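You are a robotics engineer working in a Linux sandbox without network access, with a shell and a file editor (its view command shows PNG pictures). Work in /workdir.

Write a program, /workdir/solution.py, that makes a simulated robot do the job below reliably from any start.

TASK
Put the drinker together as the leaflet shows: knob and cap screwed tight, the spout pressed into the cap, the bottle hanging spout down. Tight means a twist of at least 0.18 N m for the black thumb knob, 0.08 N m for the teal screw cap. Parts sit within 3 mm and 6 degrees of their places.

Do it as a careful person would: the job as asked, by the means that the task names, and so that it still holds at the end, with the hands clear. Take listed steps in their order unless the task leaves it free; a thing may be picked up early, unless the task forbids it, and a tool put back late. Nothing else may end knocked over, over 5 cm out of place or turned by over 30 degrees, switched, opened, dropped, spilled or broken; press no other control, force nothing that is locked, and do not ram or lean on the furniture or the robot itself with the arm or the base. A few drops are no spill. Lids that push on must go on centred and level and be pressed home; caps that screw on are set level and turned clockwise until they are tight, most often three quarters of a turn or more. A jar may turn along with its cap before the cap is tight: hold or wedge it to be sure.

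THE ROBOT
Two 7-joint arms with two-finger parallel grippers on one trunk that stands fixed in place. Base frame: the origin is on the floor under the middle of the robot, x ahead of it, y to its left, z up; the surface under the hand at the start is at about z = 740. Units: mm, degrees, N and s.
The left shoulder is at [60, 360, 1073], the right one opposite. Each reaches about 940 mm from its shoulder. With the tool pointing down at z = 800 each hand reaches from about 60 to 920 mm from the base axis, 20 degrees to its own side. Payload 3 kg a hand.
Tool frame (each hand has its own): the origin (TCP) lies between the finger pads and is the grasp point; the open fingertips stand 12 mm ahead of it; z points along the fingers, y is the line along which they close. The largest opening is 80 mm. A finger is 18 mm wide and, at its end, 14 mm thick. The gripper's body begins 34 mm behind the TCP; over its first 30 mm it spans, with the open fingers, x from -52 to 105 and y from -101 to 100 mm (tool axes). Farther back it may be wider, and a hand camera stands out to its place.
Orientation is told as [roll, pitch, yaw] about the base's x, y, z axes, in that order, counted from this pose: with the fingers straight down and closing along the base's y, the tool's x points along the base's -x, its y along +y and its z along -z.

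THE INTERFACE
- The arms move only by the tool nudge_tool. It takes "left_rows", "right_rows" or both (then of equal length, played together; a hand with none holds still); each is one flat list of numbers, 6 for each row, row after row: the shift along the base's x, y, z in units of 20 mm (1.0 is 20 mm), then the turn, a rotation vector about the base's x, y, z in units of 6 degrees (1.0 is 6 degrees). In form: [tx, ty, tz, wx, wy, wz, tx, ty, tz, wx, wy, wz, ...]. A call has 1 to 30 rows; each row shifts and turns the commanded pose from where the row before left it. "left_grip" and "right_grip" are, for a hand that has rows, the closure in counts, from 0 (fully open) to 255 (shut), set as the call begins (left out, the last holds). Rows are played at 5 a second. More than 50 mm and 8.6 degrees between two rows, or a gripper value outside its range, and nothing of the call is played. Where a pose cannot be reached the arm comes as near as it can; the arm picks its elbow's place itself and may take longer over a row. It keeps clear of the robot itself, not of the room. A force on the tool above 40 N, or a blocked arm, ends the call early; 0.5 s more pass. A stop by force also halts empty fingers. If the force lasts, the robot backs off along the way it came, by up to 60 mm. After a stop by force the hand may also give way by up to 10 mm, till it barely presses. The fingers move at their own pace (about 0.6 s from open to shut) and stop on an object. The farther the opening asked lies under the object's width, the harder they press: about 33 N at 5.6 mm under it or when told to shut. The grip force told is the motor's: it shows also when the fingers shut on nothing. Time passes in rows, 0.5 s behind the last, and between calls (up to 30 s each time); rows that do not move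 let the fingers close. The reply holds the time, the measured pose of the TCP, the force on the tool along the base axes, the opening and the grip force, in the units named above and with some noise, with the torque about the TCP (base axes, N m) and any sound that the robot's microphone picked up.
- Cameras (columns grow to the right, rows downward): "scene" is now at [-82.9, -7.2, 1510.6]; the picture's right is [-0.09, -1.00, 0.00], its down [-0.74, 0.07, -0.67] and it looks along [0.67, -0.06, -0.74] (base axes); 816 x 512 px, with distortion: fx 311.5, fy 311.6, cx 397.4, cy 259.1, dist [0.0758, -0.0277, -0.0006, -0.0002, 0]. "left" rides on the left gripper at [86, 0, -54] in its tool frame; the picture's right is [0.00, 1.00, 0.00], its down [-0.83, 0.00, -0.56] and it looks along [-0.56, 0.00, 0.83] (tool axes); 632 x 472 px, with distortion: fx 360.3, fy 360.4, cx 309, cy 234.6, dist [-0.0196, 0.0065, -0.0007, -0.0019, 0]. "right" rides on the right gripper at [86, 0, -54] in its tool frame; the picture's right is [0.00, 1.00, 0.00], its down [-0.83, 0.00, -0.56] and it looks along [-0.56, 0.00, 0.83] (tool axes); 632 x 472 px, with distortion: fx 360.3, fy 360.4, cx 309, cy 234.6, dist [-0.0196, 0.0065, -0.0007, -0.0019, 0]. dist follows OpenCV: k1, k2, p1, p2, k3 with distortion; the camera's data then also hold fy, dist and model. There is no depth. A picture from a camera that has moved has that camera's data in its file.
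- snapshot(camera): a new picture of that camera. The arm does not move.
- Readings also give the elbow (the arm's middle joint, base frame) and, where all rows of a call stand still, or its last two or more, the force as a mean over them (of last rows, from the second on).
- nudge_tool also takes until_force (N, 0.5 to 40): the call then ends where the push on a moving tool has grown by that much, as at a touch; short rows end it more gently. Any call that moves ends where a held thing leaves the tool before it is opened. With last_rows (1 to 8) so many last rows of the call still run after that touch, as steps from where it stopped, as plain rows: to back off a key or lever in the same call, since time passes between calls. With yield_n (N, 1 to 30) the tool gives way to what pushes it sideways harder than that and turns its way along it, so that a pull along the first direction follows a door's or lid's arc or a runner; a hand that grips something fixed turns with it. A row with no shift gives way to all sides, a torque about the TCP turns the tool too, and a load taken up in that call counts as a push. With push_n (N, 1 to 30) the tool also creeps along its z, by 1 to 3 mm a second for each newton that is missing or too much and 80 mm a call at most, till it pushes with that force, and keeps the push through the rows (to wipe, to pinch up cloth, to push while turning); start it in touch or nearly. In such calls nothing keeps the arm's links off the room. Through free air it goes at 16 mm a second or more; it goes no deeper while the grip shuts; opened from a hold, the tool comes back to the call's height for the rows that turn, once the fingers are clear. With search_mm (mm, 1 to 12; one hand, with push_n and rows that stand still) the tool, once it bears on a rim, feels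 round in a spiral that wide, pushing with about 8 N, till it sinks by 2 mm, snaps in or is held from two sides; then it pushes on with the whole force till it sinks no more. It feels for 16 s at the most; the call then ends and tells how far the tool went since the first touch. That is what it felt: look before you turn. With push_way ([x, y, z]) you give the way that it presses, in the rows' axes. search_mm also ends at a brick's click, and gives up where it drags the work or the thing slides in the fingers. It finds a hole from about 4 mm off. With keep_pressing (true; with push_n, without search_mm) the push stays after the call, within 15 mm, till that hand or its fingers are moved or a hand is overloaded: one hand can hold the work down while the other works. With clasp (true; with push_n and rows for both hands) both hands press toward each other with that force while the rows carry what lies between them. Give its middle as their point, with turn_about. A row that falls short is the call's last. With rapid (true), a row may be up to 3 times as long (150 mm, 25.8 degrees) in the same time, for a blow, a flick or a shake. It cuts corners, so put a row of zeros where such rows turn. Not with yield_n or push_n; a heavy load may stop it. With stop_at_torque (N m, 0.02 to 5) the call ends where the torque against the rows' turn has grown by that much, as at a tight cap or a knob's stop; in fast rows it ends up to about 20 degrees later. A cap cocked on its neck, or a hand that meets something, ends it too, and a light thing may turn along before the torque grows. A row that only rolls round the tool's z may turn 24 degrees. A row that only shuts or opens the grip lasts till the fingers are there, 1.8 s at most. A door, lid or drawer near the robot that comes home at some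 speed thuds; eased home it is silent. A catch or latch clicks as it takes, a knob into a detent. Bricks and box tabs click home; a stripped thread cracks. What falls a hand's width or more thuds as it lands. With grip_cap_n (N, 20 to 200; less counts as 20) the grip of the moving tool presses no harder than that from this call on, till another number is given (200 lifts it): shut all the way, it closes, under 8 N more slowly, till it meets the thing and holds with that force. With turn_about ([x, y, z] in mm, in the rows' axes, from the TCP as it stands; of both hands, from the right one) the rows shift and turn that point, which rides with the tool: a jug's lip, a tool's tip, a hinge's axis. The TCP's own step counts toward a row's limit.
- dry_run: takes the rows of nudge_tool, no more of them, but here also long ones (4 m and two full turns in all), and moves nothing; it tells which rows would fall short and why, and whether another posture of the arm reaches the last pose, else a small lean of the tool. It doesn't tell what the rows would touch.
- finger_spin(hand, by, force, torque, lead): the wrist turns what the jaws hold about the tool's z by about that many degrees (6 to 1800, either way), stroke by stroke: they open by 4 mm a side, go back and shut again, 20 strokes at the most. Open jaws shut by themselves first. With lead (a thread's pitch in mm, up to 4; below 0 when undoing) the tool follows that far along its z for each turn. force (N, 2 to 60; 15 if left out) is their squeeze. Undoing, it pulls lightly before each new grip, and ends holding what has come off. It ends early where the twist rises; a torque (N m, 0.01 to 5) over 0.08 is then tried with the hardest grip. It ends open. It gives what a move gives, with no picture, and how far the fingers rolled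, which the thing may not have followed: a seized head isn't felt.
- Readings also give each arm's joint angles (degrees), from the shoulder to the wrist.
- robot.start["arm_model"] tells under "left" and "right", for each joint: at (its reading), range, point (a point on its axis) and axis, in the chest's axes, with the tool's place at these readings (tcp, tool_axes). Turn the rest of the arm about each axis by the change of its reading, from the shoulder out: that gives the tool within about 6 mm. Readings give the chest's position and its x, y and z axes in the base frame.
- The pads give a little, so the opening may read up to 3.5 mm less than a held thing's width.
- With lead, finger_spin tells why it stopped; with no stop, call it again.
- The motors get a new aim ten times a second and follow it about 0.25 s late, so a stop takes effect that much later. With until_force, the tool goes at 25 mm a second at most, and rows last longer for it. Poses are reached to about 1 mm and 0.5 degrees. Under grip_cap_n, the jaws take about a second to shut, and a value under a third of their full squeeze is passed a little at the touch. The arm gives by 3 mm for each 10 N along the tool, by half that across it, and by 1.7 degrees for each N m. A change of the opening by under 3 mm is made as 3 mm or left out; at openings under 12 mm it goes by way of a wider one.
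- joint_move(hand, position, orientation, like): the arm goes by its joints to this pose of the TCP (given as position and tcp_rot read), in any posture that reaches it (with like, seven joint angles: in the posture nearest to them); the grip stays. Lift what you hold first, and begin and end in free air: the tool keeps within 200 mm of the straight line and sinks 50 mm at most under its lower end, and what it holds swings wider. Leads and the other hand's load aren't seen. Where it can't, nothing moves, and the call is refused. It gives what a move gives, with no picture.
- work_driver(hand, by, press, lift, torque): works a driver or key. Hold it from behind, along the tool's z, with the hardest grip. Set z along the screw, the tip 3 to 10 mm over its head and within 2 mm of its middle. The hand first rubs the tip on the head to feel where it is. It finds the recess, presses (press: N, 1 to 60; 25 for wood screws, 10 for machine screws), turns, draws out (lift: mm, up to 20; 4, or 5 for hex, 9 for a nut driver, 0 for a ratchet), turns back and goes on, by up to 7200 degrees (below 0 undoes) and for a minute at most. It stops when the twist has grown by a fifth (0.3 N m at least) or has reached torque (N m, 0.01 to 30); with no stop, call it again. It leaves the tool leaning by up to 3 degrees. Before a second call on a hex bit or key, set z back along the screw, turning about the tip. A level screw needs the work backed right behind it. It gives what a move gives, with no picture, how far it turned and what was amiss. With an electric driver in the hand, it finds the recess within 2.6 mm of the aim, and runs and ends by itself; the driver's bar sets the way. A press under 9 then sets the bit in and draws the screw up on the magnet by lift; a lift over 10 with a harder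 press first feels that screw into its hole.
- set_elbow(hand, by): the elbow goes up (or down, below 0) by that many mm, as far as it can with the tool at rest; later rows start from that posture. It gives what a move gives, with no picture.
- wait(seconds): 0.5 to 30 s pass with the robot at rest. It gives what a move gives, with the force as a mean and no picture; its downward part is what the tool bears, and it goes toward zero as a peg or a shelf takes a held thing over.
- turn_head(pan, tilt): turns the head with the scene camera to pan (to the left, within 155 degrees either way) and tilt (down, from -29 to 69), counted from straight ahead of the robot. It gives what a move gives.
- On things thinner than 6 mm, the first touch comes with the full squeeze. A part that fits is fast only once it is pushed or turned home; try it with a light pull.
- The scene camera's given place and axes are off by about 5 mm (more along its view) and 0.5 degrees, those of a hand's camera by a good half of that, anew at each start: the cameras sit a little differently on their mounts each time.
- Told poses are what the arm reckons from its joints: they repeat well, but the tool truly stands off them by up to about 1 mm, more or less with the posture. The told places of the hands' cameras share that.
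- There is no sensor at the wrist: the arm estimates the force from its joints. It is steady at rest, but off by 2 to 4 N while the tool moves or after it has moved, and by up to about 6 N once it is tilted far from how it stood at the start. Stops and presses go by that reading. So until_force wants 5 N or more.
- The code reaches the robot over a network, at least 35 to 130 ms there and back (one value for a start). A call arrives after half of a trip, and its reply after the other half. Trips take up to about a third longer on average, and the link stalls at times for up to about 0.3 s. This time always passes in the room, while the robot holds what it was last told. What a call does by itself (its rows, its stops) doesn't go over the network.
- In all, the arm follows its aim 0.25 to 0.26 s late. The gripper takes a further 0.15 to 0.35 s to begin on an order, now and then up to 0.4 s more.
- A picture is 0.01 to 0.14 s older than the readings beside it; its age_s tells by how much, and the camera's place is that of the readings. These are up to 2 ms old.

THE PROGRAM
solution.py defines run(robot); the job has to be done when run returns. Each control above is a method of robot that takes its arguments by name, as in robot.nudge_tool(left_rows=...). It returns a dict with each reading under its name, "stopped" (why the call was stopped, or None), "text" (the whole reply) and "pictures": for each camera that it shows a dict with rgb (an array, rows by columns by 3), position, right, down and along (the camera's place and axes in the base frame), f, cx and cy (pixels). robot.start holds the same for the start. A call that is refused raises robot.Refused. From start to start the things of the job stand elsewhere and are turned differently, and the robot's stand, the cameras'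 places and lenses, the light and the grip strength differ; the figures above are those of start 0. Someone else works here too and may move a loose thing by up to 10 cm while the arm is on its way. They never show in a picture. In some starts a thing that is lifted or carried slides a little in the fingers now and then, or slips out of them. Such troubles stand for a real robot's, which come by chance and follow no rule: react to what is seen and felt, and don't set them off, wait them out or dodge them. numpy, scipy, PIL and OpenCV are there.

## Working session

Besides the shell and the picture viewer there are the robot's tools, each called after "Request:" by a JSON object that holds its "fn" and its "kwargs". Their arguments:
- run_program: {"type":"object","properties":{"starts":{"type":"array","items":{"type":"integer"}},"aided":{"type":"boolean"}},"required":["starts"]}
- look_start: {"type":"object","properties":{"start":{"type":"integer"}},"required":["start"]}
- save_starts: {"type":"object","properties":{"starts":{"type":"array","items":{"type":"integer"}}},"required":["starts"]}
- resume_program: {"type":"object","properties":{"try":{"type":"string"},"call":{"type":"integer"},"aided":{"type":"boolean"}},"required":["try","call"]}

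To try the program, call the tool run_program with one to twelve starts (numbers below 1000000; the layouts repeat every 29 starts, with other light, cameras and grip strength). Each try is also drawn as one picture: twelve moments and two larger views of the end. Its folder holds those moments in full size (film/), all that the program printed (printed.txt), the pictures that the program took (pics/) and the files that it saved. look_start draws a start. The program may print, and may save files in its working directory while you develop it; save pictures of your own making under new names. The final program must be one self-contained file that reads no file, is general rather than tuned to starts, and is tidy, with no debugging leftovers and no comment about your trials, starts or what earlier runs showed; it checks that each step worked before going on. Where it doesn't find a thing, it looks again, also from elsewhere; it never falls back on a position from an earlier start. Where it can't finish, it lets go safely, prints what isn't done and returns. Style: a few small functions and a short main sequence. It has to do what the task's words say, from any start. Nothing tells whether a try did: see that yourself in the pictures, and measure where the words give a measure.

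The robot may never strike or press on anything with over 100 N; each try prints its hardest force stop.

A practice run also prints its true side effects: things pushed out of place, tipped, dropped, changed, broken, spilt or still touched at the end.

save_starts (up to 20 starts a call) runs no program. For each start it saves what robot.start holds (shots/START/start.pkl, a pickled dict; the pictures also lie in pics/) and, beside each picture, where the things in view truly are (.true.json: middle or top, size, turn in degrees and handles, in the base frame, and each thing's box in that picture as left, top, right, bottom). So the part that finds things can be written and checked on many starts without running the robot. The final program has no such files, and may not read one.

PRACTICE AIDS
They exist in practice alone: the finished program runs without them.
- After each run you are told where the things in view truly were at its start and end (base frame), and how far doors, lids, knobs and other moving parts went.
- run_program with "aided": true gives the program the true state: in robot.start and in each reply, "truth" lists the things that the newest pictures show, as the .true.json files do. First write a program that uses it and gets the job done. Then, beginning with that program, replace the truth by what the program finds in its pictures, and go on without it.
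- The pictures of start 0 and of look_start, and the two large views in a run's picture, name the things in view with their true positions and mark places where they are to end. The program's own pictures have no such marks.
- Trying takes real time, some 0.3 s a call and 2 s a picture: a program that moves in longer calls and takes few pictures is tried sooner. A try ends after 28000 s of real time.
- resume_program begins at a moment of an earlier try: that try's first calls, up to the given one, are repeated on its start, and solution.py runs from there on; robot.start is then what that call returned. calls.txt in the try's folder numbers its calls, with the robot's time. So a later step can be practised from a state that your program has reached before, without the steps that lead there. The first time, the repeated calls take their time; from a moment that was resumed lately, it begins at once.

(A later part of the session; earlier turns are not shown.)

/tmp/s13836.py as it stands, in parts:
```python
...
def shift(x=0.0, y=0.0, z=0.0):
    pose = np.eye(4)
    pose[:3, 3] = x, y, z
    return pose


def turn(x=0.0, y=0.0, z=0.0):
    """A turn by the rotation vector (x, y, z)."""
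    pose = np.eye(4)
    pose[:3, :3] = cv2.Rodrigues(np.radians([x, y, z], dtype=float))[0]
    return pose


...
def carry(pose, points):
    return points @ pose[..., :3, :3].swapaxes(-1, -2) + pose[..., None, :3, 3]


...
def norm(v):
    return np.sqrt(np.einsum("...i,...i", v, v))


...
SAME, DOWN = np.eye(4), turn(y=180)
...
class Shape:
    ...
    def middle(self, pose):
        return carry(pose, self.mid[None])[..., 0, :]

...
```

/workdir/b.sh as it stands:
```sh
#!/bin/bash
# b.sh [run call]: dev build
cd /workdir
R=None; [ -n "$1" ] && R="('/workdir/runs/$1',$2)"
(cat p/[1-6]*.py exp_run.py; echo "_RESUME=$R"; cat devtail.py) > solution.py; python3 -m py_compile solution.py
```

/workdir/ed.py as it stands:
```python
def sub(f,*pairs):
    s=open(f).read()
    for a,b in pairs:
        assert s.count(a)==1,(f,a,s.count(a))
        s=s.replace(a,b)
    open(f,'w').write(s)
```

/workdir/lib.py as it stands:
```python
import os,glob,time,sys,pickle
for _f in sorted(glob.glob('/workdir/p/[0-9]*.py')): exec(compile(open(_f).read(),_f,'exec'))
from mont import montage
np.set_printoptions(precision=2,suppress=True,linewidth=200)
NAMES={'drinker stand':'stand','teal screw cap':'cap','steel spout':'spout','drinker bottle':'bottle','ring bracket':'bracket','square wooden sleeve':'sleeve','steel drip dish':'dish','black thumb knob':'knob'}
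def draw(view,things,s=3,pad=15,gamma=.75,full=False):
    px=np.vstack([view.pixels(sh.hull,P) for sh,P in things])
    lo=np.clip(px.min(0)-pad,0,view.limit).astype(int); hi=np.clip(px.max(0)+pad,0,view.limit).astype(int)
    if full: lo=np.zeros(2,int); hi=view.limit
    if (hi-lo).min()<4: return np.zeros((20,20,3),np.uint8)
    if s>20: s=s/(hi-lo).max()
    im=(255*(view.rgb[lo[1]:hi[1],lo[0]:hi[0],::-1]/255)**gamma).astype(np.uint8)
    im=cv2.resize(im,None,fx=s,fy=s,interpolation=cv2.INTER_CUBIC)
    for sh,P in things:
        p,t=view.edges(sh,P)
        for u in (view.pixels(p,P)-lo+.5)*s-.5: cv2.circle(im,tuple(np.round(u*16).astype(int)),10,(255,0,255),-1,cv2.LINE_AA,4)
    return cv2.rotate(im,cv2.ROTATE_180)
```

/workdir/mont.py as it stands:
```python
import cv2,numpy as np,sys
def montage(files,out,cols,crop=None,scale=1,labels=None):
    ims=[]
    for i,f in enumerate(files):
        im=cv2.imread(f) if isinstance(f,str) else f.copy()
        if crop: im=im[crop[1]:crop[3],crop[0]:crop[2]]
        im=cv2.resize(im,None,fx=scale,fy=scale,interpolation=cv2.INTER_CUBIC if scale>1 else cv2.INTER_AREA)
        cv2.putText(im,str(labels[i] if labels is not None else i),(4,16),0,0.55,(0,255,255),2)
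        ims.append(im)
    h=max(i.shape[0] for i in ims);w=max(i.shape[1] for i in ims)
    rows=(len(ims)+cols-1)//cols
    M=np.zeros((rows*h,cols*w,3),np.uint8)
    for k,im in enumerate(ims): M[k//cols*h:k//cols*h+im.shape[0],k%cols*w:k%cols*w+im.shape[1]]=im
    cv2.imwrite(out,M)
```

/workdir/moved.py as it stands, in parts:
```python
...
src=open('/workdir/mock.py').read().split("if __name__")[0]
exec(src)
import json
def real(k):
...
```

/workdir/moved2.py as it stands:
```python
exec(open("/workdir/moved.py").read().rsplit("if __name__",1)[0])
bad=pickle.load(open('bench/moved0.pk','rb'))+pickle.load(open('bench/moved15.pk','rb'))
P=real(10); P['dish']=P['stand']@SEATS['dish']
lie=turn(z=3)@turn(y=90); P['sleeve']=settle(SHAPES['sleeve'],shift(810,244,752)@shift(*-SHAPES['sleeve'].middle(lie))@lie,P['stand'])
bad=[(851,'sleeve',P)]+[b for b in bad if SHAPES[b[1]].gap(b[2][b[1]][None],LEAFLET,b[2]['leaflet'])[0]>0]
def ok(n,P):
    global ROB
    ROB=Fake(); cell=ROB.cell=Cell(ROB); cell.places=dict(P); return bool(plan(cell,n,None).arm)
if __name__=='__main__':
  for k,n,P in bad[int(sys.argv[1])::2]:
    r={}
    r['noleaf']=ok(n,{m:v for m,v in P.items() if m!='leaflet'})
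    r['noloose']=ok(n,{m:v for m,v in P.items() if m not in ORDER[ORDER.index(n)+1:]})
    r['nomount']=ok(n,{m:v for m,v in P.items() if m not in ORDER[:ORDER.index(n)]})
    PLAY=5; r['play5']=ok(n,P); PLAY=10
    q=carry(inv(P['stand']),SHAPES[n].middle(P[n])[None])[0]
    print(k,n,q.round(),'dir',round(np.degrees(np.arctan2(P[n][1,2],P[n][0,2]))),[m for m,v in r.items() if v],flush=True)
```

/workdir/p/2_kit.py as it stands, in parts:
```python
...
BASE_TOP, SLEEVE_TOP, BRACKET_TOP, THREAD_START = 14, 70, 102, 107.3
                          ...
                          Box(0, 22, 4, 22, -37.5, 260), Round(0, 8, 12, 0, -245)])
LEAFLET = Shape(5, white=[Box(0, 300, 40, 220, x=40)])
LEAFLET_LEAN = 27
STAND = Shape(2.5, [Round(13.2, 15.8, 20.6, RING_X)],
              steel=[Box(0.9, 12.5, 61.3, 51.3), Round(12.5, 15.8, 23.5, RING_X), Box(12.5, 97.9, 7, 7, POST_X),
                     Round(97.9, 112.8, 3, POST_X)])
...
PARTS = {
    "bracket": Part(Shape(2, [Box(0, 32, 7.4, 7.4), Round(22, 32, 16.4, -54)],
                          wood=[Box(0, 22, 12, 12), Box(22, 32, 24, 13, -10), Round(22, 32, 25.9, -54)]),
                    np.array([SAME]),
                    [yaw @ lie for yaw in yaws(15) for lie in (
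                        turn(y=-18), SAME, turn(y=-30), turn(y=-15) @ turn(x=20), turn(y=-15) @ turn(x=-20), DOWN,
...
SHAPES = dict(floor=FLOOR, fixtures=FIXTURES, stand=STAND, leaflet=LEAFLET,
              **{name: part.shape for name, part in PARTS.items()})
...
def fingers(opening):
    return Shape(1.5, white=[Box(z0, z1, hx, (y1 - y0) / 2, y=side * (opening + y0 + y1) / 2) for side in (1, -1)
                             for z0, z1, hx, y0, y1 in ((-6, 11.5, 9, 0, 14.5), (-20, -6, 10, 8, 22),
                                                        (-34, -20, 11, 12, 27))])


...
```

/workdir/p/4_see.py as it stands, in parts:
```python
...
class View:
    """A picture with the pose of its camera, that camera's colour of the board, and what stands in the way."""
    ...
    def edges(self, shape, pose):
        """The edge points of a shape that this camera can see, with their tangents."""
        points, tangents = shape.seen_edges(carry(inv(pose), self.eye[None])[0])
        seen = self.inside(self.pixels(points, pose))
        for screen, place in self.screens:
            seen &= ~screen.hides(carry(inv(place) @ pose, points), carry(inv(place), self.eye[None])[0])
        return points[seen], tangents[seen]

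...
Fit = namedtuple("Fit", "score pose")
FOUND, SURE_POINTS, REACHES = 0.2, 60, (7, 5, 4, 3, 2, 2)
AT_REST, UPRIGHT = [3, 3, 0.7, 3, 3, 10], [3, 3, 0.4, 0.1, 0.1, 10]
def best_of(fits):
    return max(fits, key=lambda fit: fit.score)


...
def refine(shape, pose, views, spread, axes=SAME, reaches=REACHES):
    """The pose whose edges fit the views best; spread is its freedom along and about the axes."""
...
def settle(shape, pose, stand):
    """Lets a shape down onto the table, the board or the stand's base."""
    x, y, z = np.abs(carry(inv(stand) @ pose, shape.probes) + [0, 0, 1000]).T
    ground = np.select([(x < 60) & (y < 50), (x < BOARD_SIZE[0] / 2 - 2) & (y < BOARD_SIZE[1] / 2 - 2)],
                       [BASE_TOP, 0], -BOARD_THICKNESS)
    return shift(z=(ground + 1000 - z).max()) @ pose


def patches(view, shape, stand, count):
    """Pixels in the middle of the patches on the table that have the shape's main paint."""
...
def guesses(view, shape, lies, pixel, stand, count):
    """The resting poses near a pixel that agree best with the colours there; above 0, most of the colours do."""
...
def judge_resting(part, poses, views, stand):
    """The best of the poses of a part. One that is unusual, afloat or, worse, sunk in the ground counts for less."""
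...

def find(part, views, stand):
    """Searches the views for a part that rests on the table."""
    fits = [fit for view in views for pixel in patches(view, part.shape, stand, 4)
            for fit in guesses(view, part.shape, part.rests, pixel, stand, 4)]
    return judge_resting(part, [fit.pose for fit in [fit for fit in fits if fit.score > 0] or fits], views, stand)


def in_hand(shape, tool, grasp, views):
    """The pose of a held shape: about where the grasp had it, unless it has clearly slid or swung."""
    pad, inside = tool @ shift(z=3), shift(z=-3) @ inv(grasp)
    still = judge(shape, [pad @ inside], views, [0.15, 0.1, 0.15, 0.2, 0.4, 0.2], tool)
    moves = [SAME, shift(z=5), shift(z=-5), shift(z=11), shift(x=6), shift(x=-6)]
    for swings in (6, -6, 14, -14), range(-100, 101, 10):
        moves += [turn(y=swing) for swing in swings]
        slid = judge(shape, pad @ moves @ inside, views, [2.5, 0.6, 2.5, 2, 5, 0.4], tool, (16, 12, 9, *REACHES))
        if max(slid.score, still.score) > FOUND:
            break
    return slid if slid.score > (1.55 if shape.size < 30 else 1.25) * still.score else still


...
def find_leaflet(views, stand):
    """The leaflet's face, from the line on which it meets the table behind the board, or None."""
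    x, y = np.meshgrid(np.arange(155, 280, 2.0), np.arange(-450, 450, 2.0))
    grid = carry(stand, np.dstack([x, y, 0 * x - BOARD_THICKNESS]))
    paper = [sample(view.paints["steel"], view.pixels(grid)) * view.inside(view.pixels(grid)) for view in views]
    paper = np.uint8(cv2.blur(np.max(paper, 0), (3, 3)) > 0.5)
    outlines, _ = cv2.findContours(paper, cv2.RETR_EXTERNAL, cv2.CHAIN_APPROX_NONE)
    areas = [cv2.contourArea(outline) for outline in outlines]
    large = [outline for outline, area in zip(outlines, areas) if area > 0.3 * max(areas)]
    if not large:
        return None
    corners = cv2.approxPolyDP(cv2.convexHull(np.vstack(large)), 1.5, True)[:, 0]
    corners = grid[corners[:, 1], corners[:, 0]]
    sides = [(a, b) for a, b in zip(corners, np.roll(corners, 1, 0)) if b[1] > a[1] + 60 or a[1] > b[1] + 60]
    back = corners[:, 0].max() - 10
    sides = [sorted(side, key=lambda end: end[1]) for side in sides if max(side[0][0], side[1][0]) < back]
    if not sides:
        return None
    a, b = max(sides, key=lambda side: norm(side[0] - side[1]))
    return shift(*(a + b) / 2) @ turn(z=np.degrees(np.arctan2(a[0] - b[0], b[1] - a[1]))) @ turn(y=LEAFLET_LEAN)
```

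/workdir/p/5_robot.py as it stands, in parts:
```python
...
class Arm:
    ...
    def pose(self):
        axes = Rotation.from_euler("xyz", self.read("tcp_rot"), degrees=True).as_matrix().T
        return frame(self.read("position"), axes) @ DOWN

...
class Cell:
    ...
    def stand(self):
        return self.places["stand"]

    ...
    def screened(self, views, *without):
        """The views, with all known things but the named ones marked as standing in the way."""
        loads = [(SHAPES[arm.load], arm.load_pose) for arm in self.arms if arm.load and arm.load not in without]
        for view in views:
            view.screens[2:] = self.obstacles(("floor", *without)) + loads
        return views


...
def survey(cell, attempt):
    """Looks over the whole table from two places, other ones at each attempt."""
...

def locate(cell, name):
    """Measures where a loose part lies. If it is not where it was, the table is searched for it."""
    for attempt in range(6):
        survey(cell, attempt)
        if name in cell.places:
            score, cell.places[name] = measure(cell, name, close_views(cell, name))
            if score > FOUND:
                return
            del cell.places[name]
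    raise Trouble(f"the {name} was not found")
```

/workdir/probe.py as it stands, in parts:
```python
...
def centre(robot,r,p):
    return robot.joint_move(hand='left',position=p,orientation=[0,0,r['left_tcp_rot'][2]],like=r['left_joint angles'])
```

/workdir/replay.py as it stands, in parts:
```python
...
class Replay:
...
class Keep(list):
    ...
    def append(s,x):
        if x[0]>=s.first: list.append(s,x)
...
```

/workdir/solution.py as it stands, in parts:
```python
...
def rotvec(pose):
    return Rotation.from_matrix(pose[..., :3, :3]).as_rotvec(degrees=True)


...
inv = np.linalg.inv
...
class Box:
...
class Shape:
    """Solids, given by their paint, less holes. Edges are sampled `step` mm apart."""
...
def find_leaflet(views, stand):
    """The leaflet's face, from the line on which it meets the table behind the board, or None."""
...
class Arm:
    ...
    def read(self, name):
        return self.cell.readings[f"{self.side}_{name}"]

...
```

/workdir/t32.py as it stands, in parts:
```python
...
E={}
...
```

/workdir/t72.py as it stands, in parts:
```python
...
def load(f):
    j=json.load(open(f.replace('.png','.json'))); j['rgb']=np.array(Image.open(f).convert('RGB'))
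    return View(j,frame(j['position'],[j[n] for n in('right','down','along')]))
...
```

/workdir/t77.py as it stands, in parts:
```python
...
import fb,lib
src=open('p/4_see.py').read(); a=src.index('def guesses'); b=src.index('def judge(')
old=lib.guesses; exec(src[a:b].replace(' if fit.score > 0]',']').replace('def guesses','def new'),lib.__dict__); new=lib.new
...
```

```bash
cd /workdir && cat > t91.py <<'EOF'
"""collects close views of the stand (empty) and of the seated dish from logged runs"""
import sys,os,glob,pickle,numpy as np,io,contextlib
from replay import Replay,Done
runs=sorted(glob.glob('runs/03[5]_*/log.pkl')+glob.glob('runs/04[2-6]_*/log.pkl')+glob.glob('runs/054_*/log.pkl'))[int(sys.argv[1])::2]
out=[]
for f in runs:
    run=os.path.abspath(os.path.dirname(f)); g={'__name__':'sol'}
    exec(compile(open(run+'/solution.py').read(),'s','exec'),g); cv=g['close_views']; got=[]
    def close_views(cell,name,*a,**k):
        vs=cv(cell,name,*a,**k)
        seated=name=='dish' and np.hypot(*(np.linalg.inv(cell.stand)@cell.places['dish'])[:2,3]-[-16,0])<5
        if name=='stand' or seated:
            got.append(dict(run=os.path.basename(run),name=name,places=dict(cell.places),views=[(dict(rgb=v.rgb.astype(np.uint8),f=v.focal[0],fy=v.focal[1],cx=v.centre[0],cy=v.centre[1],dist=v.dist),v.pose,v.green,[(round(2*s.solids[0].mid[1]-14.5),p) for s,p in v.screens[:2]]) for v in vs]))
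        if seated: raise Done
        return vs
    g['close_views']=close_views; Replay.stop=140
    os.makedirs('/tmp/rp%d'%os.getpid(),exist_ok=True); os.chdir('/tmp/rp%d'%os.getpid())
    try:
        with contextlib.redirect_stdout(io.StringIO()): g['run'](Replay(run))
    except Done: pass
    os.chdir('/workdir'); print(os.path.basename(run),[x['name'] for x in got],flush=True); out+=got
pickle.dump(out,open(f'bench/stand{sys.argv[1]}.pk','wb'))
EOF
export OMP_NUM_THREADS=1 OPENBLAS_NUM_THREADS=1; (timeout 570 python3 t91.py 0 > /tmp/m1.txt 2>&1 & timeout 570 python3 t91.py 1 > /tmp/m2.txt 2>&1; wait); cat /tmp/m1.txt /tmp/m2.txt
```

```text
035_start353 ['stand', 'stand', 'dish']
035_start406 ['stand', 'stand', 'dish']
035_start416 ['stand', 'stand', 'dish']
035_start426 ['stand', 'stand', 'dish']
042_start507 ['stand', 'stand', 'dish']
042_start572 ['stand', 'stand']
042_start630 ['stand', 'stand']
042_start688 ['stand', 'stand']
042_start746 ['stand', 'stand']
043_start507 ['stand', 'stand', 'dish']
043_start543 ['stand', 'stand', 'dish']
044_start688 ['stand', 'stand', 'dish']
046_start823 ['stand', 'stand', 'dish']
054_start853 ['stand', 'stand', 'dish']
054_start888 ['stand', 'stand', 'dish']
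035_start401 ['stand', 'stand', 'dish']
035_start411 ['stand', 'stand', 'dish']
035_start421 ['stand', 'stand', 'dish']
035_start431 ['stand', 'stand', 'dish']
042_start543 ['stand', 'stand']
042_start601 ['stand', 'stand']
042_start659 ['stand', 'stand']
042_start717 ['stand', 'stand']
042_start775 ['stand', 'stand']
043_start511 ['stand', 'stand', 'dish']
044_start572 ['stand', 'stand', 'dish']
046_start819 ['stand', 'stand', 'dish']
054_start819 ['stand', 'stand', 'dish']
054_start871 ['stand', 'stand', 'dish']
```

```bash
cd /workdir && python3 - <<'EOF'
from ed import sub
sub('p/4_see.py',('''def in_hand(shape, tool, grasp, views):''','''def find_on_stand(part, views, stand):
    """Searches near views of the stand for a part on its base; by edges too, as steel has no other colour there."""
    spots = [stand @ shift(x, y, BASE_TOP) for x in range(-56, 57, 10) for y in range(-50, 51, 10)]
    poses = [settle(part.shape, spot @ lie, stand) for spot in spots for lie in (SAME, DOWN)]
    fits = sorted((refine(part.shape, pose, views, UPRIGHT, reaches=(9, 6, 4, 3, 2)) for pose in poses),
                  key=lambda fit: -fit.score)
    return best_of([find(part, views, stand), judge_resting(part, [fit.pose for fit in fits[:6]], views, stand)])


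def in_hand(shape, tool, grasp, views):'''))
EOF
cat > t92.py <<'EOF'
exec(open('/workdir/lib.py').read())
D=pickle.load(open(f'bench/stand{sys.argv[1]}.pk','rb')); seen=set()
for d in D:
    if (d['run'],d['name']) in seen: continue
    seen.add((d['run'],d['name']))
    P=d['places']; S=P['stand']
    def mk(without): return [View(p,pose,g,[(fingers(o),q) for o,q in h]+[(SHAPES[n],q) for n,q in P.items() if n not in without]) for p,pose,g,h in d['views'][:2]]
    t=time.time(); views=mk(('floor','dish') if d['name']=='dish' else ('floor',))
    if len(sys.argv)>2: 
        for v in views: v.screens=[s for s in v.screens if s[0] is not STAND]
    f=find_on_stand(PARTS['dish'],views,S)
    print(d['run'],d['name'],f'{f.score:.2f}',None if f.pose is None else (carry(inv(S),SHAPES['dish'].middle(f.pose)[None])[0].round(),round(f.pose[2,2])),f'{time.time()-t:.0f}s',flush=True)
EOF
export OMP_NUM_THREADS=1 OPENBLAS_NUM_THREADS=1; (timeout 200 python3 t92.py 0 > /tmp/m1.txt 2>&1 & timeout 200 python3 t92.py 0 u > /tmp/m2.txt 2>&1; wait); paste /tmp/m1.txt /tmp/m2.txt
```

```text
035_start353 stand 0.19 (array([-133.,  276.,    7.]), 1) 10s	035_start353 stand 0.19 (array([-133.,  276.,    7.]), 1) 10s
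035_start353 dish 0.22 (array([-16.,  -0.,  20.]), 1) 8s	035_start353 dish 0.12 (array([-21.,  -1.,  21.]), 1) 10s
035_start406 stand 0.15 (array([-119.,  228.,    7.]), 1) 8s	035_start406 stand 0.11 (array([47., 29., 21.]), 1) 10s
035_start406 dish 0.25 (array([-16.,   1.,  21.]), 1) 7s	035_start406 dish 0.14 (array([-16.,   1.,  21.]), 1) 7s
035_start416 stand 0.19 (array([-133.,  267.,    7.]), 1) 7s	035_start416 stand 0.19 (array([-133.,  267.,    7.]), 1) 7s
035_start416 dish 0.28 (array([-17.,  -1.,  21.]), 1) 9s	035_start416 dish 0.13 (array([-17.,  -1.,  21.]), 1) 7s
035_start426 stand 0.20 (array([-134.,  273.,    7.]), 1) 7s	035_start426 stand 0.12 (array([-22.,   1.,  21.]), 1) 7s
035_start426 dish 0.25 (array([-16.,   0.,  20.]), 1) 7s	035_start426 dish 0.14 (array([-31., -33.,  21.]), 1) 7s
042_start507 stand 0.22 (array([-132.,  271.,    7.]), 1) 7s	042_start507 stand 0.22 (array([-132.,  271.,    7.]), 1) 8s
042_start507 dish 0.32 (array([215., 107., -10.]), 1) 7s	042_start507 dish 0.26 (array([224., -52., -10.]), 1) 8s
042_start572 stand 0.22 (array([-119.,  273.,    7.]), 1) 8s	042_start572 stand 0.22 (array([-119.,  273.,    7.]), 1) 7s
042_start630 stand 0.28 (array([101.,  87.,   7.]), 1) 7s	042_start630 stand 0.23 (array([-135.,  271.,    7.]), 1) 7s
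042_start688 stand 0.23 (array([102.,  86.,   7.]), 1) 8s	042_start688 stand 0.11 (array([-22.,   0.,  21.]), 1) 8s
042_start746 stand 0.19 (array([-121.,  267.,    7.]), 1) 7s	042_start746 stand 0.19 (array([-121.,  267.,    7.]), 1) 7s
043_start507 stand 0.21 (array([-131.,  270.,    7.]), 1) 8s	043_start507 stand 0.21 (array([-131.,  270.,    7.]), 1) 7s
043_start507 dish 0.29 (array([223., -54., -10.]), 1) 7s	043_start507 dish 0.29 (array([223., -54., -10.]), 1) 7s
043_start543 stand 0.26 (array([103.,  87.,   7.]), 1) 7s	043_start543 stand 0.21 (array([-131.,  275.,    7.]), 1) 7s
043_start543 dish 0.26 (array([-16.,   0.,  21.]), 1) 7s	043_start543 dish 0.13 (array([-31.,  35.,  21.]), 1) 8s
044_start688 stand 0.23 (array([102.,  86.,   8.]), 1) 7s	044_start688 stand 0.10 (array([-22.,   0.,  21.]), 1) 7s
044_start688 dish 0.27 (array([-16.,  -0.,  21.]), 1) 8s	044_start688 dish 0.14 (array([-16.,  -0.,  21.]), 1) 8s
046_start823 stand 0.26 (array([109.,  47.,   8.]), 1) 11s	046_start823 stand 0.12 (array([200.,  59., -10.]), 1) 8s
046_start823 dish 0.25 (array([-16.,   0.,  22.]), 1) 8s	046_start823 dish 0.15 (array([-16.,   0.,  22.]), 1) 8s
054_start853 stand 0.19 (array([-127.,  264.,    7.]), 1) 7s	054_start853 stand 0.19 (array([-127.,  264.,    7.]), 1) 10s
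054_start853 dish 0.29 (array([-17.,  -1.,  21.]), 1) 7s	054_start853 dish 0.15 (array([-17.,  -1.,  21.]), 1) 8s
054_start888 stand 0.16 (array([-133.,  273.,    7.]), 1) 7s	054_start888 stand 0.11 (array([-22.,   1.,  21.]), 1) 7s
```

```bash
cd /workdir && python3 - <<'EOF'
s=open('p/4_see.py').read()
a=s.index('def find(part'); b=s.index('def in_hand(')
s=s[:a]+'''def by_colours(part, views, stand):
    """Poses in which a part may rest on the table, going by its colours."""
    fits = [fit for view in views for pixel in patches(view, part.shape, stand, 4)
            for fit in guesses(view, part.shape, part.rests, pixel, stand, 4)]
    return [fit.pose for fit in [fit for fit in fits if fit.score > 0] or fits]


def by_edges(part, views, stand):
    """Poses in which a part may stand on the stand's base, going by its edges."""
    poses = [settle(part.shape, stand @ shift(x, y) @ lie, stand)
             for x in range(-46, 55, 10) for y in range(-40, 41, 10) for lie in (SAME, DOWN)]
    fits = [refine(part.shape, pose, views, UPRIGHT, reaches=(9, 6, 4, 3, 2)) for pose in poses]
    return [fit.pose for fit in sorted(fits, key=lambda fit: -fit.score)[:6]]


def find(part, views, stand):
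    """Searches the views for a part that rests on the table."""
    return judge_resting(part, by_colours(part, views, stand), views, stand)


'''+s[b:]
open('p/4_see.py','w').write(s)
from ed import sub
sub('p/5_robot.py',('''def locate(cell, name):
    """Measures where a loose part lies. If it is not where it was, the table is searched for it."""
    for attempt in range(6):
        survey(cell, attempt)
''','''def search_stand(cell, name):
    """Looks from near by for a part that has fallen onto the stand's base."""
    part, views = PARTS[name], close_views(cell, "stand")
    poses = [pose for pose in by_colours(part, views, cell.stand)
             if norm((part.shape.middle(pose) - cell.stand[:3, 3])[:2]) < 85]
    views = cell.screened(views, name)
    score, pose = judge_resting(part, poses + by_edges(part, views, cell.stand), views, cell.stand)
    if score > FOUND:
        cell.places[name] = pose


def locate(cell, name):
    """Measures where a loose part lies. If it is not where it was, the table and the stand are searched for it."""
    for attempt in range(6):
        survey(cell, attempt)
        if attempt in (2, 5):
            search_stand(cell, name)
'''))
EOF
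cat > t92.py <<'EOF'
exec(open('/workdir/lib.py').read())
D=pickle.load(open(f'bench/stand{sys.argv[1]}.pk','rb')); seen=set()
class C(Cell):
    def __init__(s,P): s.places=P; s.arms=[]
_jr=judge_resting
def judge_resting(*a):
    global F; F=_jr(*a); return F
for d in D:
    if (d['run'],d['name']) in seen: continue
    seen.add((d['run'],d['name'])); out=[]
    for name in ('dish',) if d['name']=='stand' else ('dish','knob','spout'):
        cell=C({n:q for n,q in d['places'].items() if n!=name}); S=cell.stand
        close_views=lambda cell,n:cell.screened([View(p,pose,g,[(fingers(o),q) for o,q in h]) for p,pose,g,h in d['views'][:2]],n)
        search_stand(cell,name)
        out.append(f"{name} {F.score:.2f} {carry(inv(S),SHAPES[name].middle(F.pose)[None])[0].round()} {F.pose[2,2]:.0f}")
    print(d['run'],'seated' if d['name']=='dish' else 'empty ',*out,flush=True)
EOF
export OMP_NUM_THREADS=1 OPENBLAS_NUM_THREADS=1; (timeout 400 python3 t92.py 0 > /tmp/m1.txt 2>&1 & timeout 400 python3 t92.py 1 > /tmp/m2.txt 2>&1; wait); cat /tmp/m1.txt /tmp/m2.txt | sort -k2,2 -s
```

```text
035_start353 empty  dish 0.18 [-16.   1.  21.] 1
035_start406 empty  dish 0.14 [-11.  -1.  20.] 1
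035_start416 empty  dish 0.16 [-16.  -0.  21.] 1
035_start426 empty  dish 0.16 [-18.   3.  21.] 1
042_start507 empty  dish 0.17 [-17.   1.  21.] 1
042_start572 empty  dish 0.15 [-17.   2.  21.] 1
042_start630 empty  dish 0.17 [-21.   2.  21.] 1
042_start688 empty  dish 0.14 [-19.   3.  21.] 1
042_start746 empty  dish 0.17 [-17.  -0.  21.] 1
043_start507 empty  dish 0.16 [-17.   1.  20.] 1
043_start543 empty  dish 0.17 [-17.   0.  21.] 1
044_start688 empty  dish 0.15 [-16.   0.  21.] 1
046_start823 empty  dish 0.15 [-21.   1.  21.] 1
054_start853 empty  dish 0.16 [-16.  -0.  20.] 1
054_start888 empty  dish 0.15 [-17.   1.  21.] 1
035_start401 empty  dish 0.15 [-10.  -1.  21.] 1
035_start411 empty  dish 0.16 [-16.   1.  21.] 1
035_start421 empty  dish 0.17 [-16.  -0.  20.] 1
035_start431 empty  dish 0.14 [-18.   2.  21.] 1
042_start543 empty  dish 0.18 [-17.   0.  21.] 1
042_start601 empty  dish 0.15 [-17.   0.  20.] 1
042_start659 empty  dish 0.17 [-16.   1.  21.] 1
042_start717 empty  dish 0.15 [-16.   0.  21.] 1
042_start775 empty  dish 0.16 [-21.   3.  21.] 1
043_start511 empty  dish 0.17 [-16.   1.  20.] 1
044_start572 empty  dish 0.17 [-17.  -0.  21.] 1
046_start819 empty  dish 0.17 [-17.  -0.  21.] 1
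054_start819 empty  dish 0.18 [-16.   0.  21.] 1
054_start871 empty  dish 0.14 [-12.  -0.  21.] 1
035_start353 seated dish 0.22 [-16.  -0.  20.] 1 knob 0.15 [42. -7. 27.] 0 spout 0.16 [36.  6. 35.] 1
035_start406 seated dish 0.25 [-16.   1.  21.] 1 knob 0.17 [44. -7. 27.] -0 spout 0.16 [44. -8. 35.] 1
035_start416 seated dish 0.28 [-17.  -1.  21.] 1 knob 0.17 [35. -5. 27.] 0 spout 0.14 [35. -7. 35.] 1
035_start426 seated dish 0.25 [-16.   0.  20.] 1 knob 0.16 [35. -3. 27.] 0 spout 0.19 [37. -0. 34.] 1
042_start507 seated dish 0.22 [-15.  -1.  22.] 1 knob 0.16 [-8. -1. 22.] 1 spout 0.15 [43. -2. 35.] 1
043_start507 seated dish 0.23 [-16.  -0.  22.] 1 knob 0.15 [-8. -0. 22.] 1 spout 0.16 [43. -2. 34.] 1
043_start543 seated dish 0.26 [-16.   0.  21.] 1 knob 0.16 [-16.   8.  22.] 1 spout 0.15 [44. -1. 35.] 1
044_start688 seated dish 0.27 [-16.  -0.  21.] 1 knob 0.17 [-15.   7.  22.] 1 spout 0.17 [36. -7. 35.] 1
046_start823 seated dish 0.25 [-16.   0.  22.] 1 knob 0.15 [35. -1. 22.] 1 spout 0.16 [41. -0. 34.] 1
054_start853 seated dish 0.29 [-17.  -1.  21.] 1 knob 0.17 [-16.   6.  21.] 1 spout 0.17 [35. -8. 34.] 1
054_start888 seated dish 0.24 [-16.   0.  21.] 1 knob 0.15 [-16.   1.  22.] 1 spout 0.16 [45. -1. 34.] 1
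035_start401 seated dish 0.25 [-16.  -0.  21.] 1 knob 0.15 [-16.  -7.  22.] 1 spout 0.16 [36.  6. 35.] 1
035_start411 seated dish 0.23 [-15.   0.  21.] 1 knob 0.15 [-17.  -8.  22.] 1 spout 0.16 [36.  6. 34.] 1
035_start421 seated dish 0.26 [-16.  -1.  22.] 1 knob 0.17 [-17.  -8.  22.] 1 spout 0.12 [ 5. 10. 35.] 1
035_start431 seated dish 0.24 [-16.   1.  21.] 1 knob 0.12 [-25.  -9.  23.] 1 spout 0.13 [40.  3. 34.] 1
043_start511 seated dish 0.30 [-16.   0.  21.] 1 knob 0.16 [42. -5. 27.] -0 spout 0.14 [42. -8. 35.] 1
044_start572 seated dish 0.30 [-16.   0.  21.] 1 knob 0.16 [-15.   8.  22.] 1 spout 0.19 [36. -6. 35.] 1
046_start819 seated dish 0.30 [-17.   0.  20.] 1 knob 0.19 [31. -3. 28.] 0 spout 0.17 [40. -9. 34.] 1
054_start819 seated dish 0.29 [-17.   1.  20.] 1 knob 0.15 [-16.   7.  21.] 1 spout 0.18 [35. -7. 35.] 1
054_start871 seated dish 0.20 [-16.   1.  20.] 1 knob 0.16 [35. -1. 23.] 1 spout 0.15 [45. -9. 35.] -1
```

```bash
cd /workdir && python3 - <<'EOF'
from ed import sub
sub('p/4_see.py',('''    fits = [refine(part.shape, pose, views, UPRIGHT, reaches=(9, 6, 4, 3, 2)) for pose in poses]
''','''    fits = [refine(part.shape, pose, views, UPRIGHT, reaches=(9, 6, 4, 3, 2))
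            for pose, gap in zip(poses, part.shape.gap(np.array(poses), STAND, stand)) if gap > -3]
'''))
EOF
cat > exp_run.py <<'EOF'
STEPS = dict(list(STEPS.items())[:3])
ATTEMPTS = 4
EOF
./b.sh
```

```text
(no output)
```

Request:
{"fn": "resume_program", "kwargs": {"try": "runs/051_start851", "call": 114, "aided": true}}

```text
start 851: the program ran to its end; ended at 566 s after 186 calls; force stops 0; side effects: none; picture: runs/056_start851/film.png
truly, at the start (base frame, mm): steel drip dish middle [497.0, 190.0, 764.0], turned 45.0 degrees; square wooden sleeve middle [735.0, 271.0, 752.0], turned 88.0 degrees; ring bracket middle [383.0, 187.0, 766.0], turned 176.0 degrees; drinker bottle middle [540.0, -165.0, 807.0], turned -61.0 degrees; black thumb knob middle [656.0, 87.0, 765.0], turned -88.0 degrees; teal screw cap middle [623.0, -264.0, 769.0], turned -27.0 degrees; steel spout middle [662.0, 35.0, 765.0], turned 170.0 degrees; drinker stand middle [523.0, 10.0, 814.0], turned -90.0 degrees; drinker kit board middle [523.0, 10.0, 759.0], turned -90.0 degrees; drinker leaflet middle [834.0, -4.0, 873.0], turned -93.0 degrees
truly, at the end (base frame, mm): steel drip dish middle [507.0, 9.0, 778.0], turned -76.0 degrees; square wooden sleeve middle [810.0, 244.0, 752.0], turned 93.0 degrees; ring bracket middle [383.0, 187.0, 766.0], turned 176.0 degrees; drinker bottle middle [540.0, -165.0, 807.0], turned -61.0 degrees; black thumb knob middle [656.0, 87.0, 765.0], turned -88.0 degrees; teal screw cap middle [623.0, -264.0, 769.0], turned -27.0 degrees; steel spout middle [662.0, 37.0, 765.0], turned 80.0 degrees
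Trouble: there is no way to take the sleeve
Trouble: there is no way to take the sleeve
Trouble: there is no way to take the sleeve
Trouble: there is no way to take the sleeve
Not done: slide the sleeve over the post
real 433s cpu 92s
```

```bash
cd /workdir && cp final_v6.py solution.py && cat > t93.py <<'EOF'
import sys,os,pickle,numpy as np
from replay import Replay,Done
run=os.path.abspath('runs/056_start851'); g={'__name__':'sol'}
exec(compile(open(run+'/solution.py').read(),'s','exec'),g)
def re(cell,name,*a):
    pickle.dump(dict(cell.places),open('/workdir/bench/p851.pk','wb')); raise Done
g['rearrange']=re
os.makedirs('/tmp/rp',exist_ok=True); os.chdir('/tmp/rp')
try: g['run'](Replay(run))
except Done: pass
EOF
python3 t93.py; cat > t94.py <<'EOF'
exec(open("/workdir/moved2.py").read().rsplit("if __name__",1)[0])
Q=pickle.load(open('bench/p851.pk','rb'))
print(Q['leaflet'],P['leaflet'],Q['sleeve'],P['sleeve'],sep='\n')
print(ok('sleeve',Q),ok('sleeve',dict(Q,leaflet=P['leaflet'])),ok('sleeve',dict(Q,sleeve=P['sleeve'])))
EOF
python3 t94.py; grep -i "plan\|judge sleeve" runs/056_start851/trace.txt | tail -12
```

```text
[[  0.89   0.05   0.45 738.82]
 [ -0.05   1.    -0.02  10.21]
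 [ -0.45   0.     0.89 738.95]
 [  0.     0.     0.     1.  ]]
[[  0.89   0.05   0.45 737.63]
 [ -0.05   1.    -0.02   1.05]
 [ -0.45   0.     0.89 740.  ]
 [  0.     0.     0.     1.  ]]
[[ -0.    -0.05   1.   780.97]
 [  0.     1.     0.05 243.34]
 [ -1.     0.    -0.   751.44]
 [  0.     0.     0.     1.  ]]
[[  0.    -0.05   1.   782.04]
 [  0.     1.     0.05 242.53]
 [ -1.     0.     0.   752.  ]
 [  0.     0.     0.     1.  ]]
False True False
 plan sleeve None 1.7s
 plan sleeve None 4.8s
 @154 judge sleeve n1 v2 score 0.64 err [ 0.1  2.2 -2.4] tilt 88/90 at [810. 244. 752.] 0.1s
 @163 judge sleeve n15 v2 score 0.57 err [-0.9  0.5 -0.7] tilt 90/90 at [810. 244. 752.] 0.9s
 plan sleeve None 2.7s
 plan sleeve None 2.6s
 plan sleeve None 6.2s
 @172 judge sleeve n1 v2 score 0.62 err [ 0.   2.  -2.6] tilt 88/90 at [810. 244. 752.] 0.1s
 @182 judge sleeve n15 v2 score 0.56 err [-0.8  0.6 -1.1] tilt 90/90 at [810. 244. 752.] 0.6s
 plan sleeve None 2.5s
 plan sleeve None 1.9s
 plan sleeve None 4.5s
```

```bash
cd /workdir && cat > t95.py <<'EOF'
import sys,os,glob,pickle,numpy as np,io,contextlib
from replay import Replay,Done
fs=sorted(glob.glob('runs/02[89]_*/log.pkl')+glob.glob('runs/03[0-5]_*/log.pkl')+glob.glob('runs/04[2-6]_*/log.pkl')+glob.glob('runs/05[046]_*/log.pkl'))
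out=[]
for f in fs[int(sys.argv[1])::2]:
    run=os.path.abspath(os.path.dirname(f)); g={'__name__':'sol'}
    exec(compile(open(run+'/solution.py').read(),'s','exec'),g)
    if 'find_leaflet' not in g: continue
    def fl(vs,stand):
        out.append(dict(run=os.path.basename(run),stand=stand,views=[(dict(rgb=v.rgb.astype(np.uint8),f=v.focal[0],fy=v.focal[1],cx=v.centre[0],cy=v.centre[1],dist=v.dist),v.pose,v.green,[(round(2*s.solids[0].mid[1]-14.5),p) for s,p in v.screens[:2]]) for v in vs])); raise Done
    g['find_leaflet']=fl; Replay.stop=60
    os.makedirs('/tmp/rp%d'%os.getpid(),exist_ok=True); os.chdir('/tmp/rp%d'%os.getpid())
    try:
        with contextlib.redirect_stdout(io.StringIO()): g['run'](Replay(run))
    except Done: pass
    os.chdir('/workdir')
pickle.dump(out,open(f'bench/leaf{sys.argv[1]}.pk','wb')); print(len(out))
EOF
cat > t96.py <<'EOF'
exec(open("/workdir/moved.py").read().split("TENT=")[0].replace("exec(src)","exec(open('/workdir/lib.py').read())"))
D=pickle.load(open('bench/leaf0.pk','rb'))+pickle.load(open('bench/leaf1.pk','rb'))
FACE=Shape(4,white=[Box(0,297,0.3,210)]); R={}; E=[]
for d in D:
    k=int(d['run'].split('start')[1])%29
    T=R.setdefault(k,None) if R.get(k) is not None else real(k)['leaflet']; R[k]=T
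    if abs(T[0,3]-d['stand'][0,3]-203.5)<1.5 and abs(T[1,3]-d['stand'][1,3])<1.5: continue
    views=[View(p,pose,g,[(fingers(o),q) for o,q in h]) for p,pose,g,h in d['views']]
    L=find_leaflet(views,d['stand'])
    if L is None: print(d['run'],'none'); continue
    fits=[refine(FACE,shift(y=y)@L,views,[4,10,0.5,0.01,1,1],reaches=(10,7,5,3,2,2)) for y in(-14,0,14)]; f=best_of(fits)
    e=lambda L:np.r_[(L-T)[:2,3],rotvec(L@inv(T))[1:]]
    print(d['run'],k,e(L).round(1),f'{f.score:.2f}',e(f.pose).round(1)); E.append(np.r_[e(L),e(f.pose)])
print(np.mean(E,0),np.std(E,0),np.abs(E).max(0),sep='\n')
EOF
export OMP_NUM_THREADS=1 OPENBLAS_NUM_THREADS=1; (timeout 300 python3 t95.py 0 & timeout 300 python3 t95.py 1; wait); timeout 250 python3 t96.py
```

```text
28
29
028_start126 10 [ 1.4  0.7 -0.  -0.3] 0.84 [ 2.4 -0.9  0.7 -0.3]
028_start129 13 [ 3.9 -5.3  0.   0.4] 0.77 [ 4.5 -1.1  0.9  0.4]
028_start131 15 [ 5.8 -1.1  0.   0.3] 0.62 [7.  0.  1.  0.3]
028_start133 17 [ 2.9 13.8  0.  -0.2] 0.69 [ 3.7 -2.   0.9  0. ]
028_start135 19 [ 1.6 -2.3  0.   0.6] 0.75 [ 1.7 -1.2  0.3  0.4]
028_start138 22 [ 1.8 -1.4 -0.   0.2] 0.67 [ 2.6  1.  -0.  -0.1]
029_start130 14 [ 1.9  0.2  0.  -0.1] 0.82 [2.  0.9 1.1 0. ]
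029_start133 17 [2.8 0.9 0.  0. ] 0.67 [ 3.4 -2.   1.   0. ]
029_start140 24 [ 2.5  3.1 -0.  -0.4] 0.74 [ 3.4 -1.2  1.  -0.4]
029_start142 26 [-1.  -8.1  0.   0.1] 0.61 [ 1.2 -0.2  1.2 -0.2]
029_start144 28 [ 2.1 -5.8  0.   0.8] 0.89 [ 2.  -3.1  1.9  0.6]
029_start146 1 [ 0.9  2.1 -0.   0.1] 0.81 [ 2.8  0.3  0.3 -0.1]
035_start406 0 [ 0.4  3.5 -0.   0.3] 0.60 [ 2.7  2.  -0.1 -0.2]
035_start416 10 [ 0.1 10.  -0.  -0.4] 0.80 [ 0.7 -0.7  0.8 -0.4]
035_start426 20 [ -8.5 124.1   0.   -4.8] 0.77 [ -8.6 125.2   1.1  -5.1]
042_start507 14 [ 1.9 -8.   0.  -0. ] 0.88 [ 2.9 -1.4  0.8 -0.2]
042_start572 21 [ 0.1  7.4 -0.  -0.7] 0.81 [-0.2  0.2  1.8 -0.5]
042_start630 21 [ 1.9  8.3  0.  -0.5] 0.82 [ 2.2 -1.1  1.5 -0.6]
042_start688 21 [ 2.5  4.7 -0.  -0.6] 0.80 [ 3.4 -0.3  1.  -0.5]
042_start746 21 [-2.2 18.6  0.  -0.3] 0.89 [-2.5  0.1  2.2 -0.4]
043_start507 14 [ 1.9 -7.8  0.  -0. ] 0.89 [ 2.7 -1.3  0.9 -0.2]
043_start543 21 [ 0.5 -2.9 -0.  -0.2] 0.66 [ 1.1  0.1  1.3 -0.5]
044_start688 21 [ 3.2  0.5  0.  -0.3] 0.80 [ 3.3 -0.3  1.1 -0.5]
046_start823 11 [ 2.7 -5.1 -0.   0.2] 0.68 [ 3.   0.5  1.4 -0.4]
050_start831 19 [ 1.1 -3.8  0.   0.9] 0.79 [ 1.8 -1.9  1.1  0.4]
054_start819 7 [ 2.1 -0.9 -0.   0.5] 0.87 [ 1.5 -0.4  1.3  0.2]
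054_start871 1 [ 0.4 -7.3  0.   0.4] 0.74 [ 2.7 -0.2  0.3 -0.1]
056_start851 10 [ 1.2  9.2  0.  -0.1] 0.77 [ 2.2 -0.2  0.1 -0.1]
028_start127 11 [-3.6  8.6  0.   0.7] 0.77 [-1.4  1.1  2.5 -0. ]
028_start130 14 [ 2.  -0.8  0.  -0.1] 0.83 [ 1.6  1.1  1.3 -0. ]
028_start132 16 [ 3.  -0.4  0.   0. ] 0.63 [ 3.7  0.   1.3 -0.3]
028_start134 18 [3.8 7.7 0.  0. ] 0.78 [ 4.3 -1.   1.   0.2]
028_start139 23 [-1.3  2.4 -0.  -0.2] 0.53 [ 0.3  0.1  0.8 -0.2]
029_start131 15 [4.5 4.1 0.  0.1] 0.62 [6.8 0.1 0.5 0.4]
029_start138 22 [ 2.6  2.4  0.  -0.2] 0.76 [ 2.3  1.1  0.3 -0.1]
029_start141 25 [ 1.5 10.4 -0.  -0.2] 0.81 [ 1.9 -0.6  1.4 -0. ]
029_start143 27 [-2.   0.5 -0.   0.4] 0.62 [-1.3 -0.8  1.4  0.2]
029_start145 0 [ 1.  -8.2  0.   0.5] 0.68 [ 1.9 -0.3  1.3  0.2]
029_start147 2 [ 0.8  1.2  0.  -0.3] 0.76 [ 2.6 -0.3 -0.3 -0.2]
035_start401 24 [ 2.5 -9.  -0.   0.2] 0.67 [ 3.5  0.5  0.6 -0.3]
035_start421 15 [-0.1  2.8 -0.   0.3] 0.79 [ 1.1 -1.   0.7  0.4]
035_start431 25 [ 1.7 33.9 -0.  -0.3] 0.64 [ 3.  13.2 -0.1 -0.1]
042_start543 21 [ 0.6 -3.  -0.  -0.2] 0.65 [ 1.2  0.1  1.2 -0.4]
042_start601 21 [ 1.1 16.8  0.  -0.4] 0.78 [ 1.4 -0.9  1.2 -0.5]
042_start659 21 [ 0.8 21.9 -0.  -0.5] 0.76 [ 2.   0.5  1.1 -0.3]
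042_start717 21 [ 2.4 -2.8 -0.  -0.3] 0.48 [  3.  -10.9   0.7  -0.6]
042_start775 21 [ 0.6 -2.6 -0.  -0.3] 0.69 [ 0.4 -0.4  1.9 -0.4]
043_start511 18 [ 2.5 -2.2  0.   0.5] 0.71 [ 3.9 -2.   0.8  0.4]
044_start572 21 [-0.7  4.1 -0.  -0.4] 0.82 [-0.1 -0.   2.  -0.5]
046_start819 7 [ 1.   2.9 -0.   0.1] 0.85 [ 1.5 -0.4  1.2  0.1]
050_start813 1 [3.1 2.  0.  0. ] 0.52 [ 3.8 -1.   0.1  0.1]
050_start839 27 [-2.5  5.5 -0.   0.6] 0.67 [-2.2 -4.4  0.5  0.5]
054_start853 12 [ -0.4 -33.   -0.    0.2] 0.59 [  0.1 -16.1   0.7  -0.1]
054_start888 18 [ 3.1 -1.9  0.   0.3] 0.75 [ 3.3 -2.4  0.6  0.2]
[ 1.19  3.9   0.   -0.06  1.93  1.6   0.95 -0.18]
[ 2.2  18.93  0.    0.75  2.31 17.31  0.59  0.74]
[  8.47 124.11   0.     4.78   8.64 125.25   2.55   5.1 ]
```

```bash
cd /workdir && python3 - <<'EOF'
from ed import sub
sub('p/2_kit.py',("LEAFLET = Shape(5, white=[Box(0, 300, 40, 220, x=40)])\n","LEAFLET = Shape(5, white=[Box(0, 300, 40, 213, x=39)])\nLEAFLET_FACE = Shape(4, white=[Box(0, 297, 0.3, 210)])\n"))
sub('p/4_see.py',("""    return shift(*(a + b) / 2) @ turn(z=np.degrees(np.arctan2(a[0] - b[0], b[1] - a[1]))) @ turn(y=LEAFLET_LEAN)
""","""    face = shift(*(a + b) / 2) @ turn(z=np.degrees(np.arctan2(a[0] - b[0], b[1] - a[1]))) @ turn(y=LEAFLET_LEAN)
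    return best_of(refine(LEAFLET_FACE, face @ shift(y=y), views, [4, 10, 0.3, 0.01, 0.3, 1], reaches=(10, *REACHES))
                   for y in range(-50, 51, 10)).pose
"""))
s=open('t96.py').read()
s=s.replace("fits=[refine(FACE,shift(y=y)@L,views,[4,10,0.5,0.01,1,1],reaches=(10,7,5,3,2,2)) for y in(-14,0,14)]; f=best_of(fits)","f=Fit(0,L)").replace("<1.5","<6").replace("print(d['run'],k,e(L).round(1),f'{f.score:.2f}',e(f.pose).round(1));","abs(e(L)[1])>3 and print(d['run'],k,e(L).round(1));")
open('t96.py','w').write(s)
EOF
OMP_NUM_THREADS=1 timeout 400 python3 t96.py; cat > t94.py <<'EOF'
exec(open("/workdir/moved2.py").read().rsplit("if __name__",1)[0])
Q=pickle.load(open('bench/p851.pk','rb'))
print([ok('sleeve',dict(Q,leaflet=shift(y=y)@P['leaflet'])) for y in (0,4,8,12,16)])
EOF
python3 t94.py
```

```text
029_start144 28 [ 2.9 -3.2  0.3  0.6]
042_start717 21 [ 3.3 -8.4 -0.1 -0.3]
050_start839 27 [-1.9 -4.4  0.   0.5]
[ 2.67 -0.65  0.08 -0.07  2.67 -0.65  0.08 -0.07]
[1.73 1.56 0.07 0.29 1.73 1.56 0.07 0.29]
[7.33 8.37 0.25 0.57 7.33 8.37 0.25 0.57]
[True, True, True, False, False]
```

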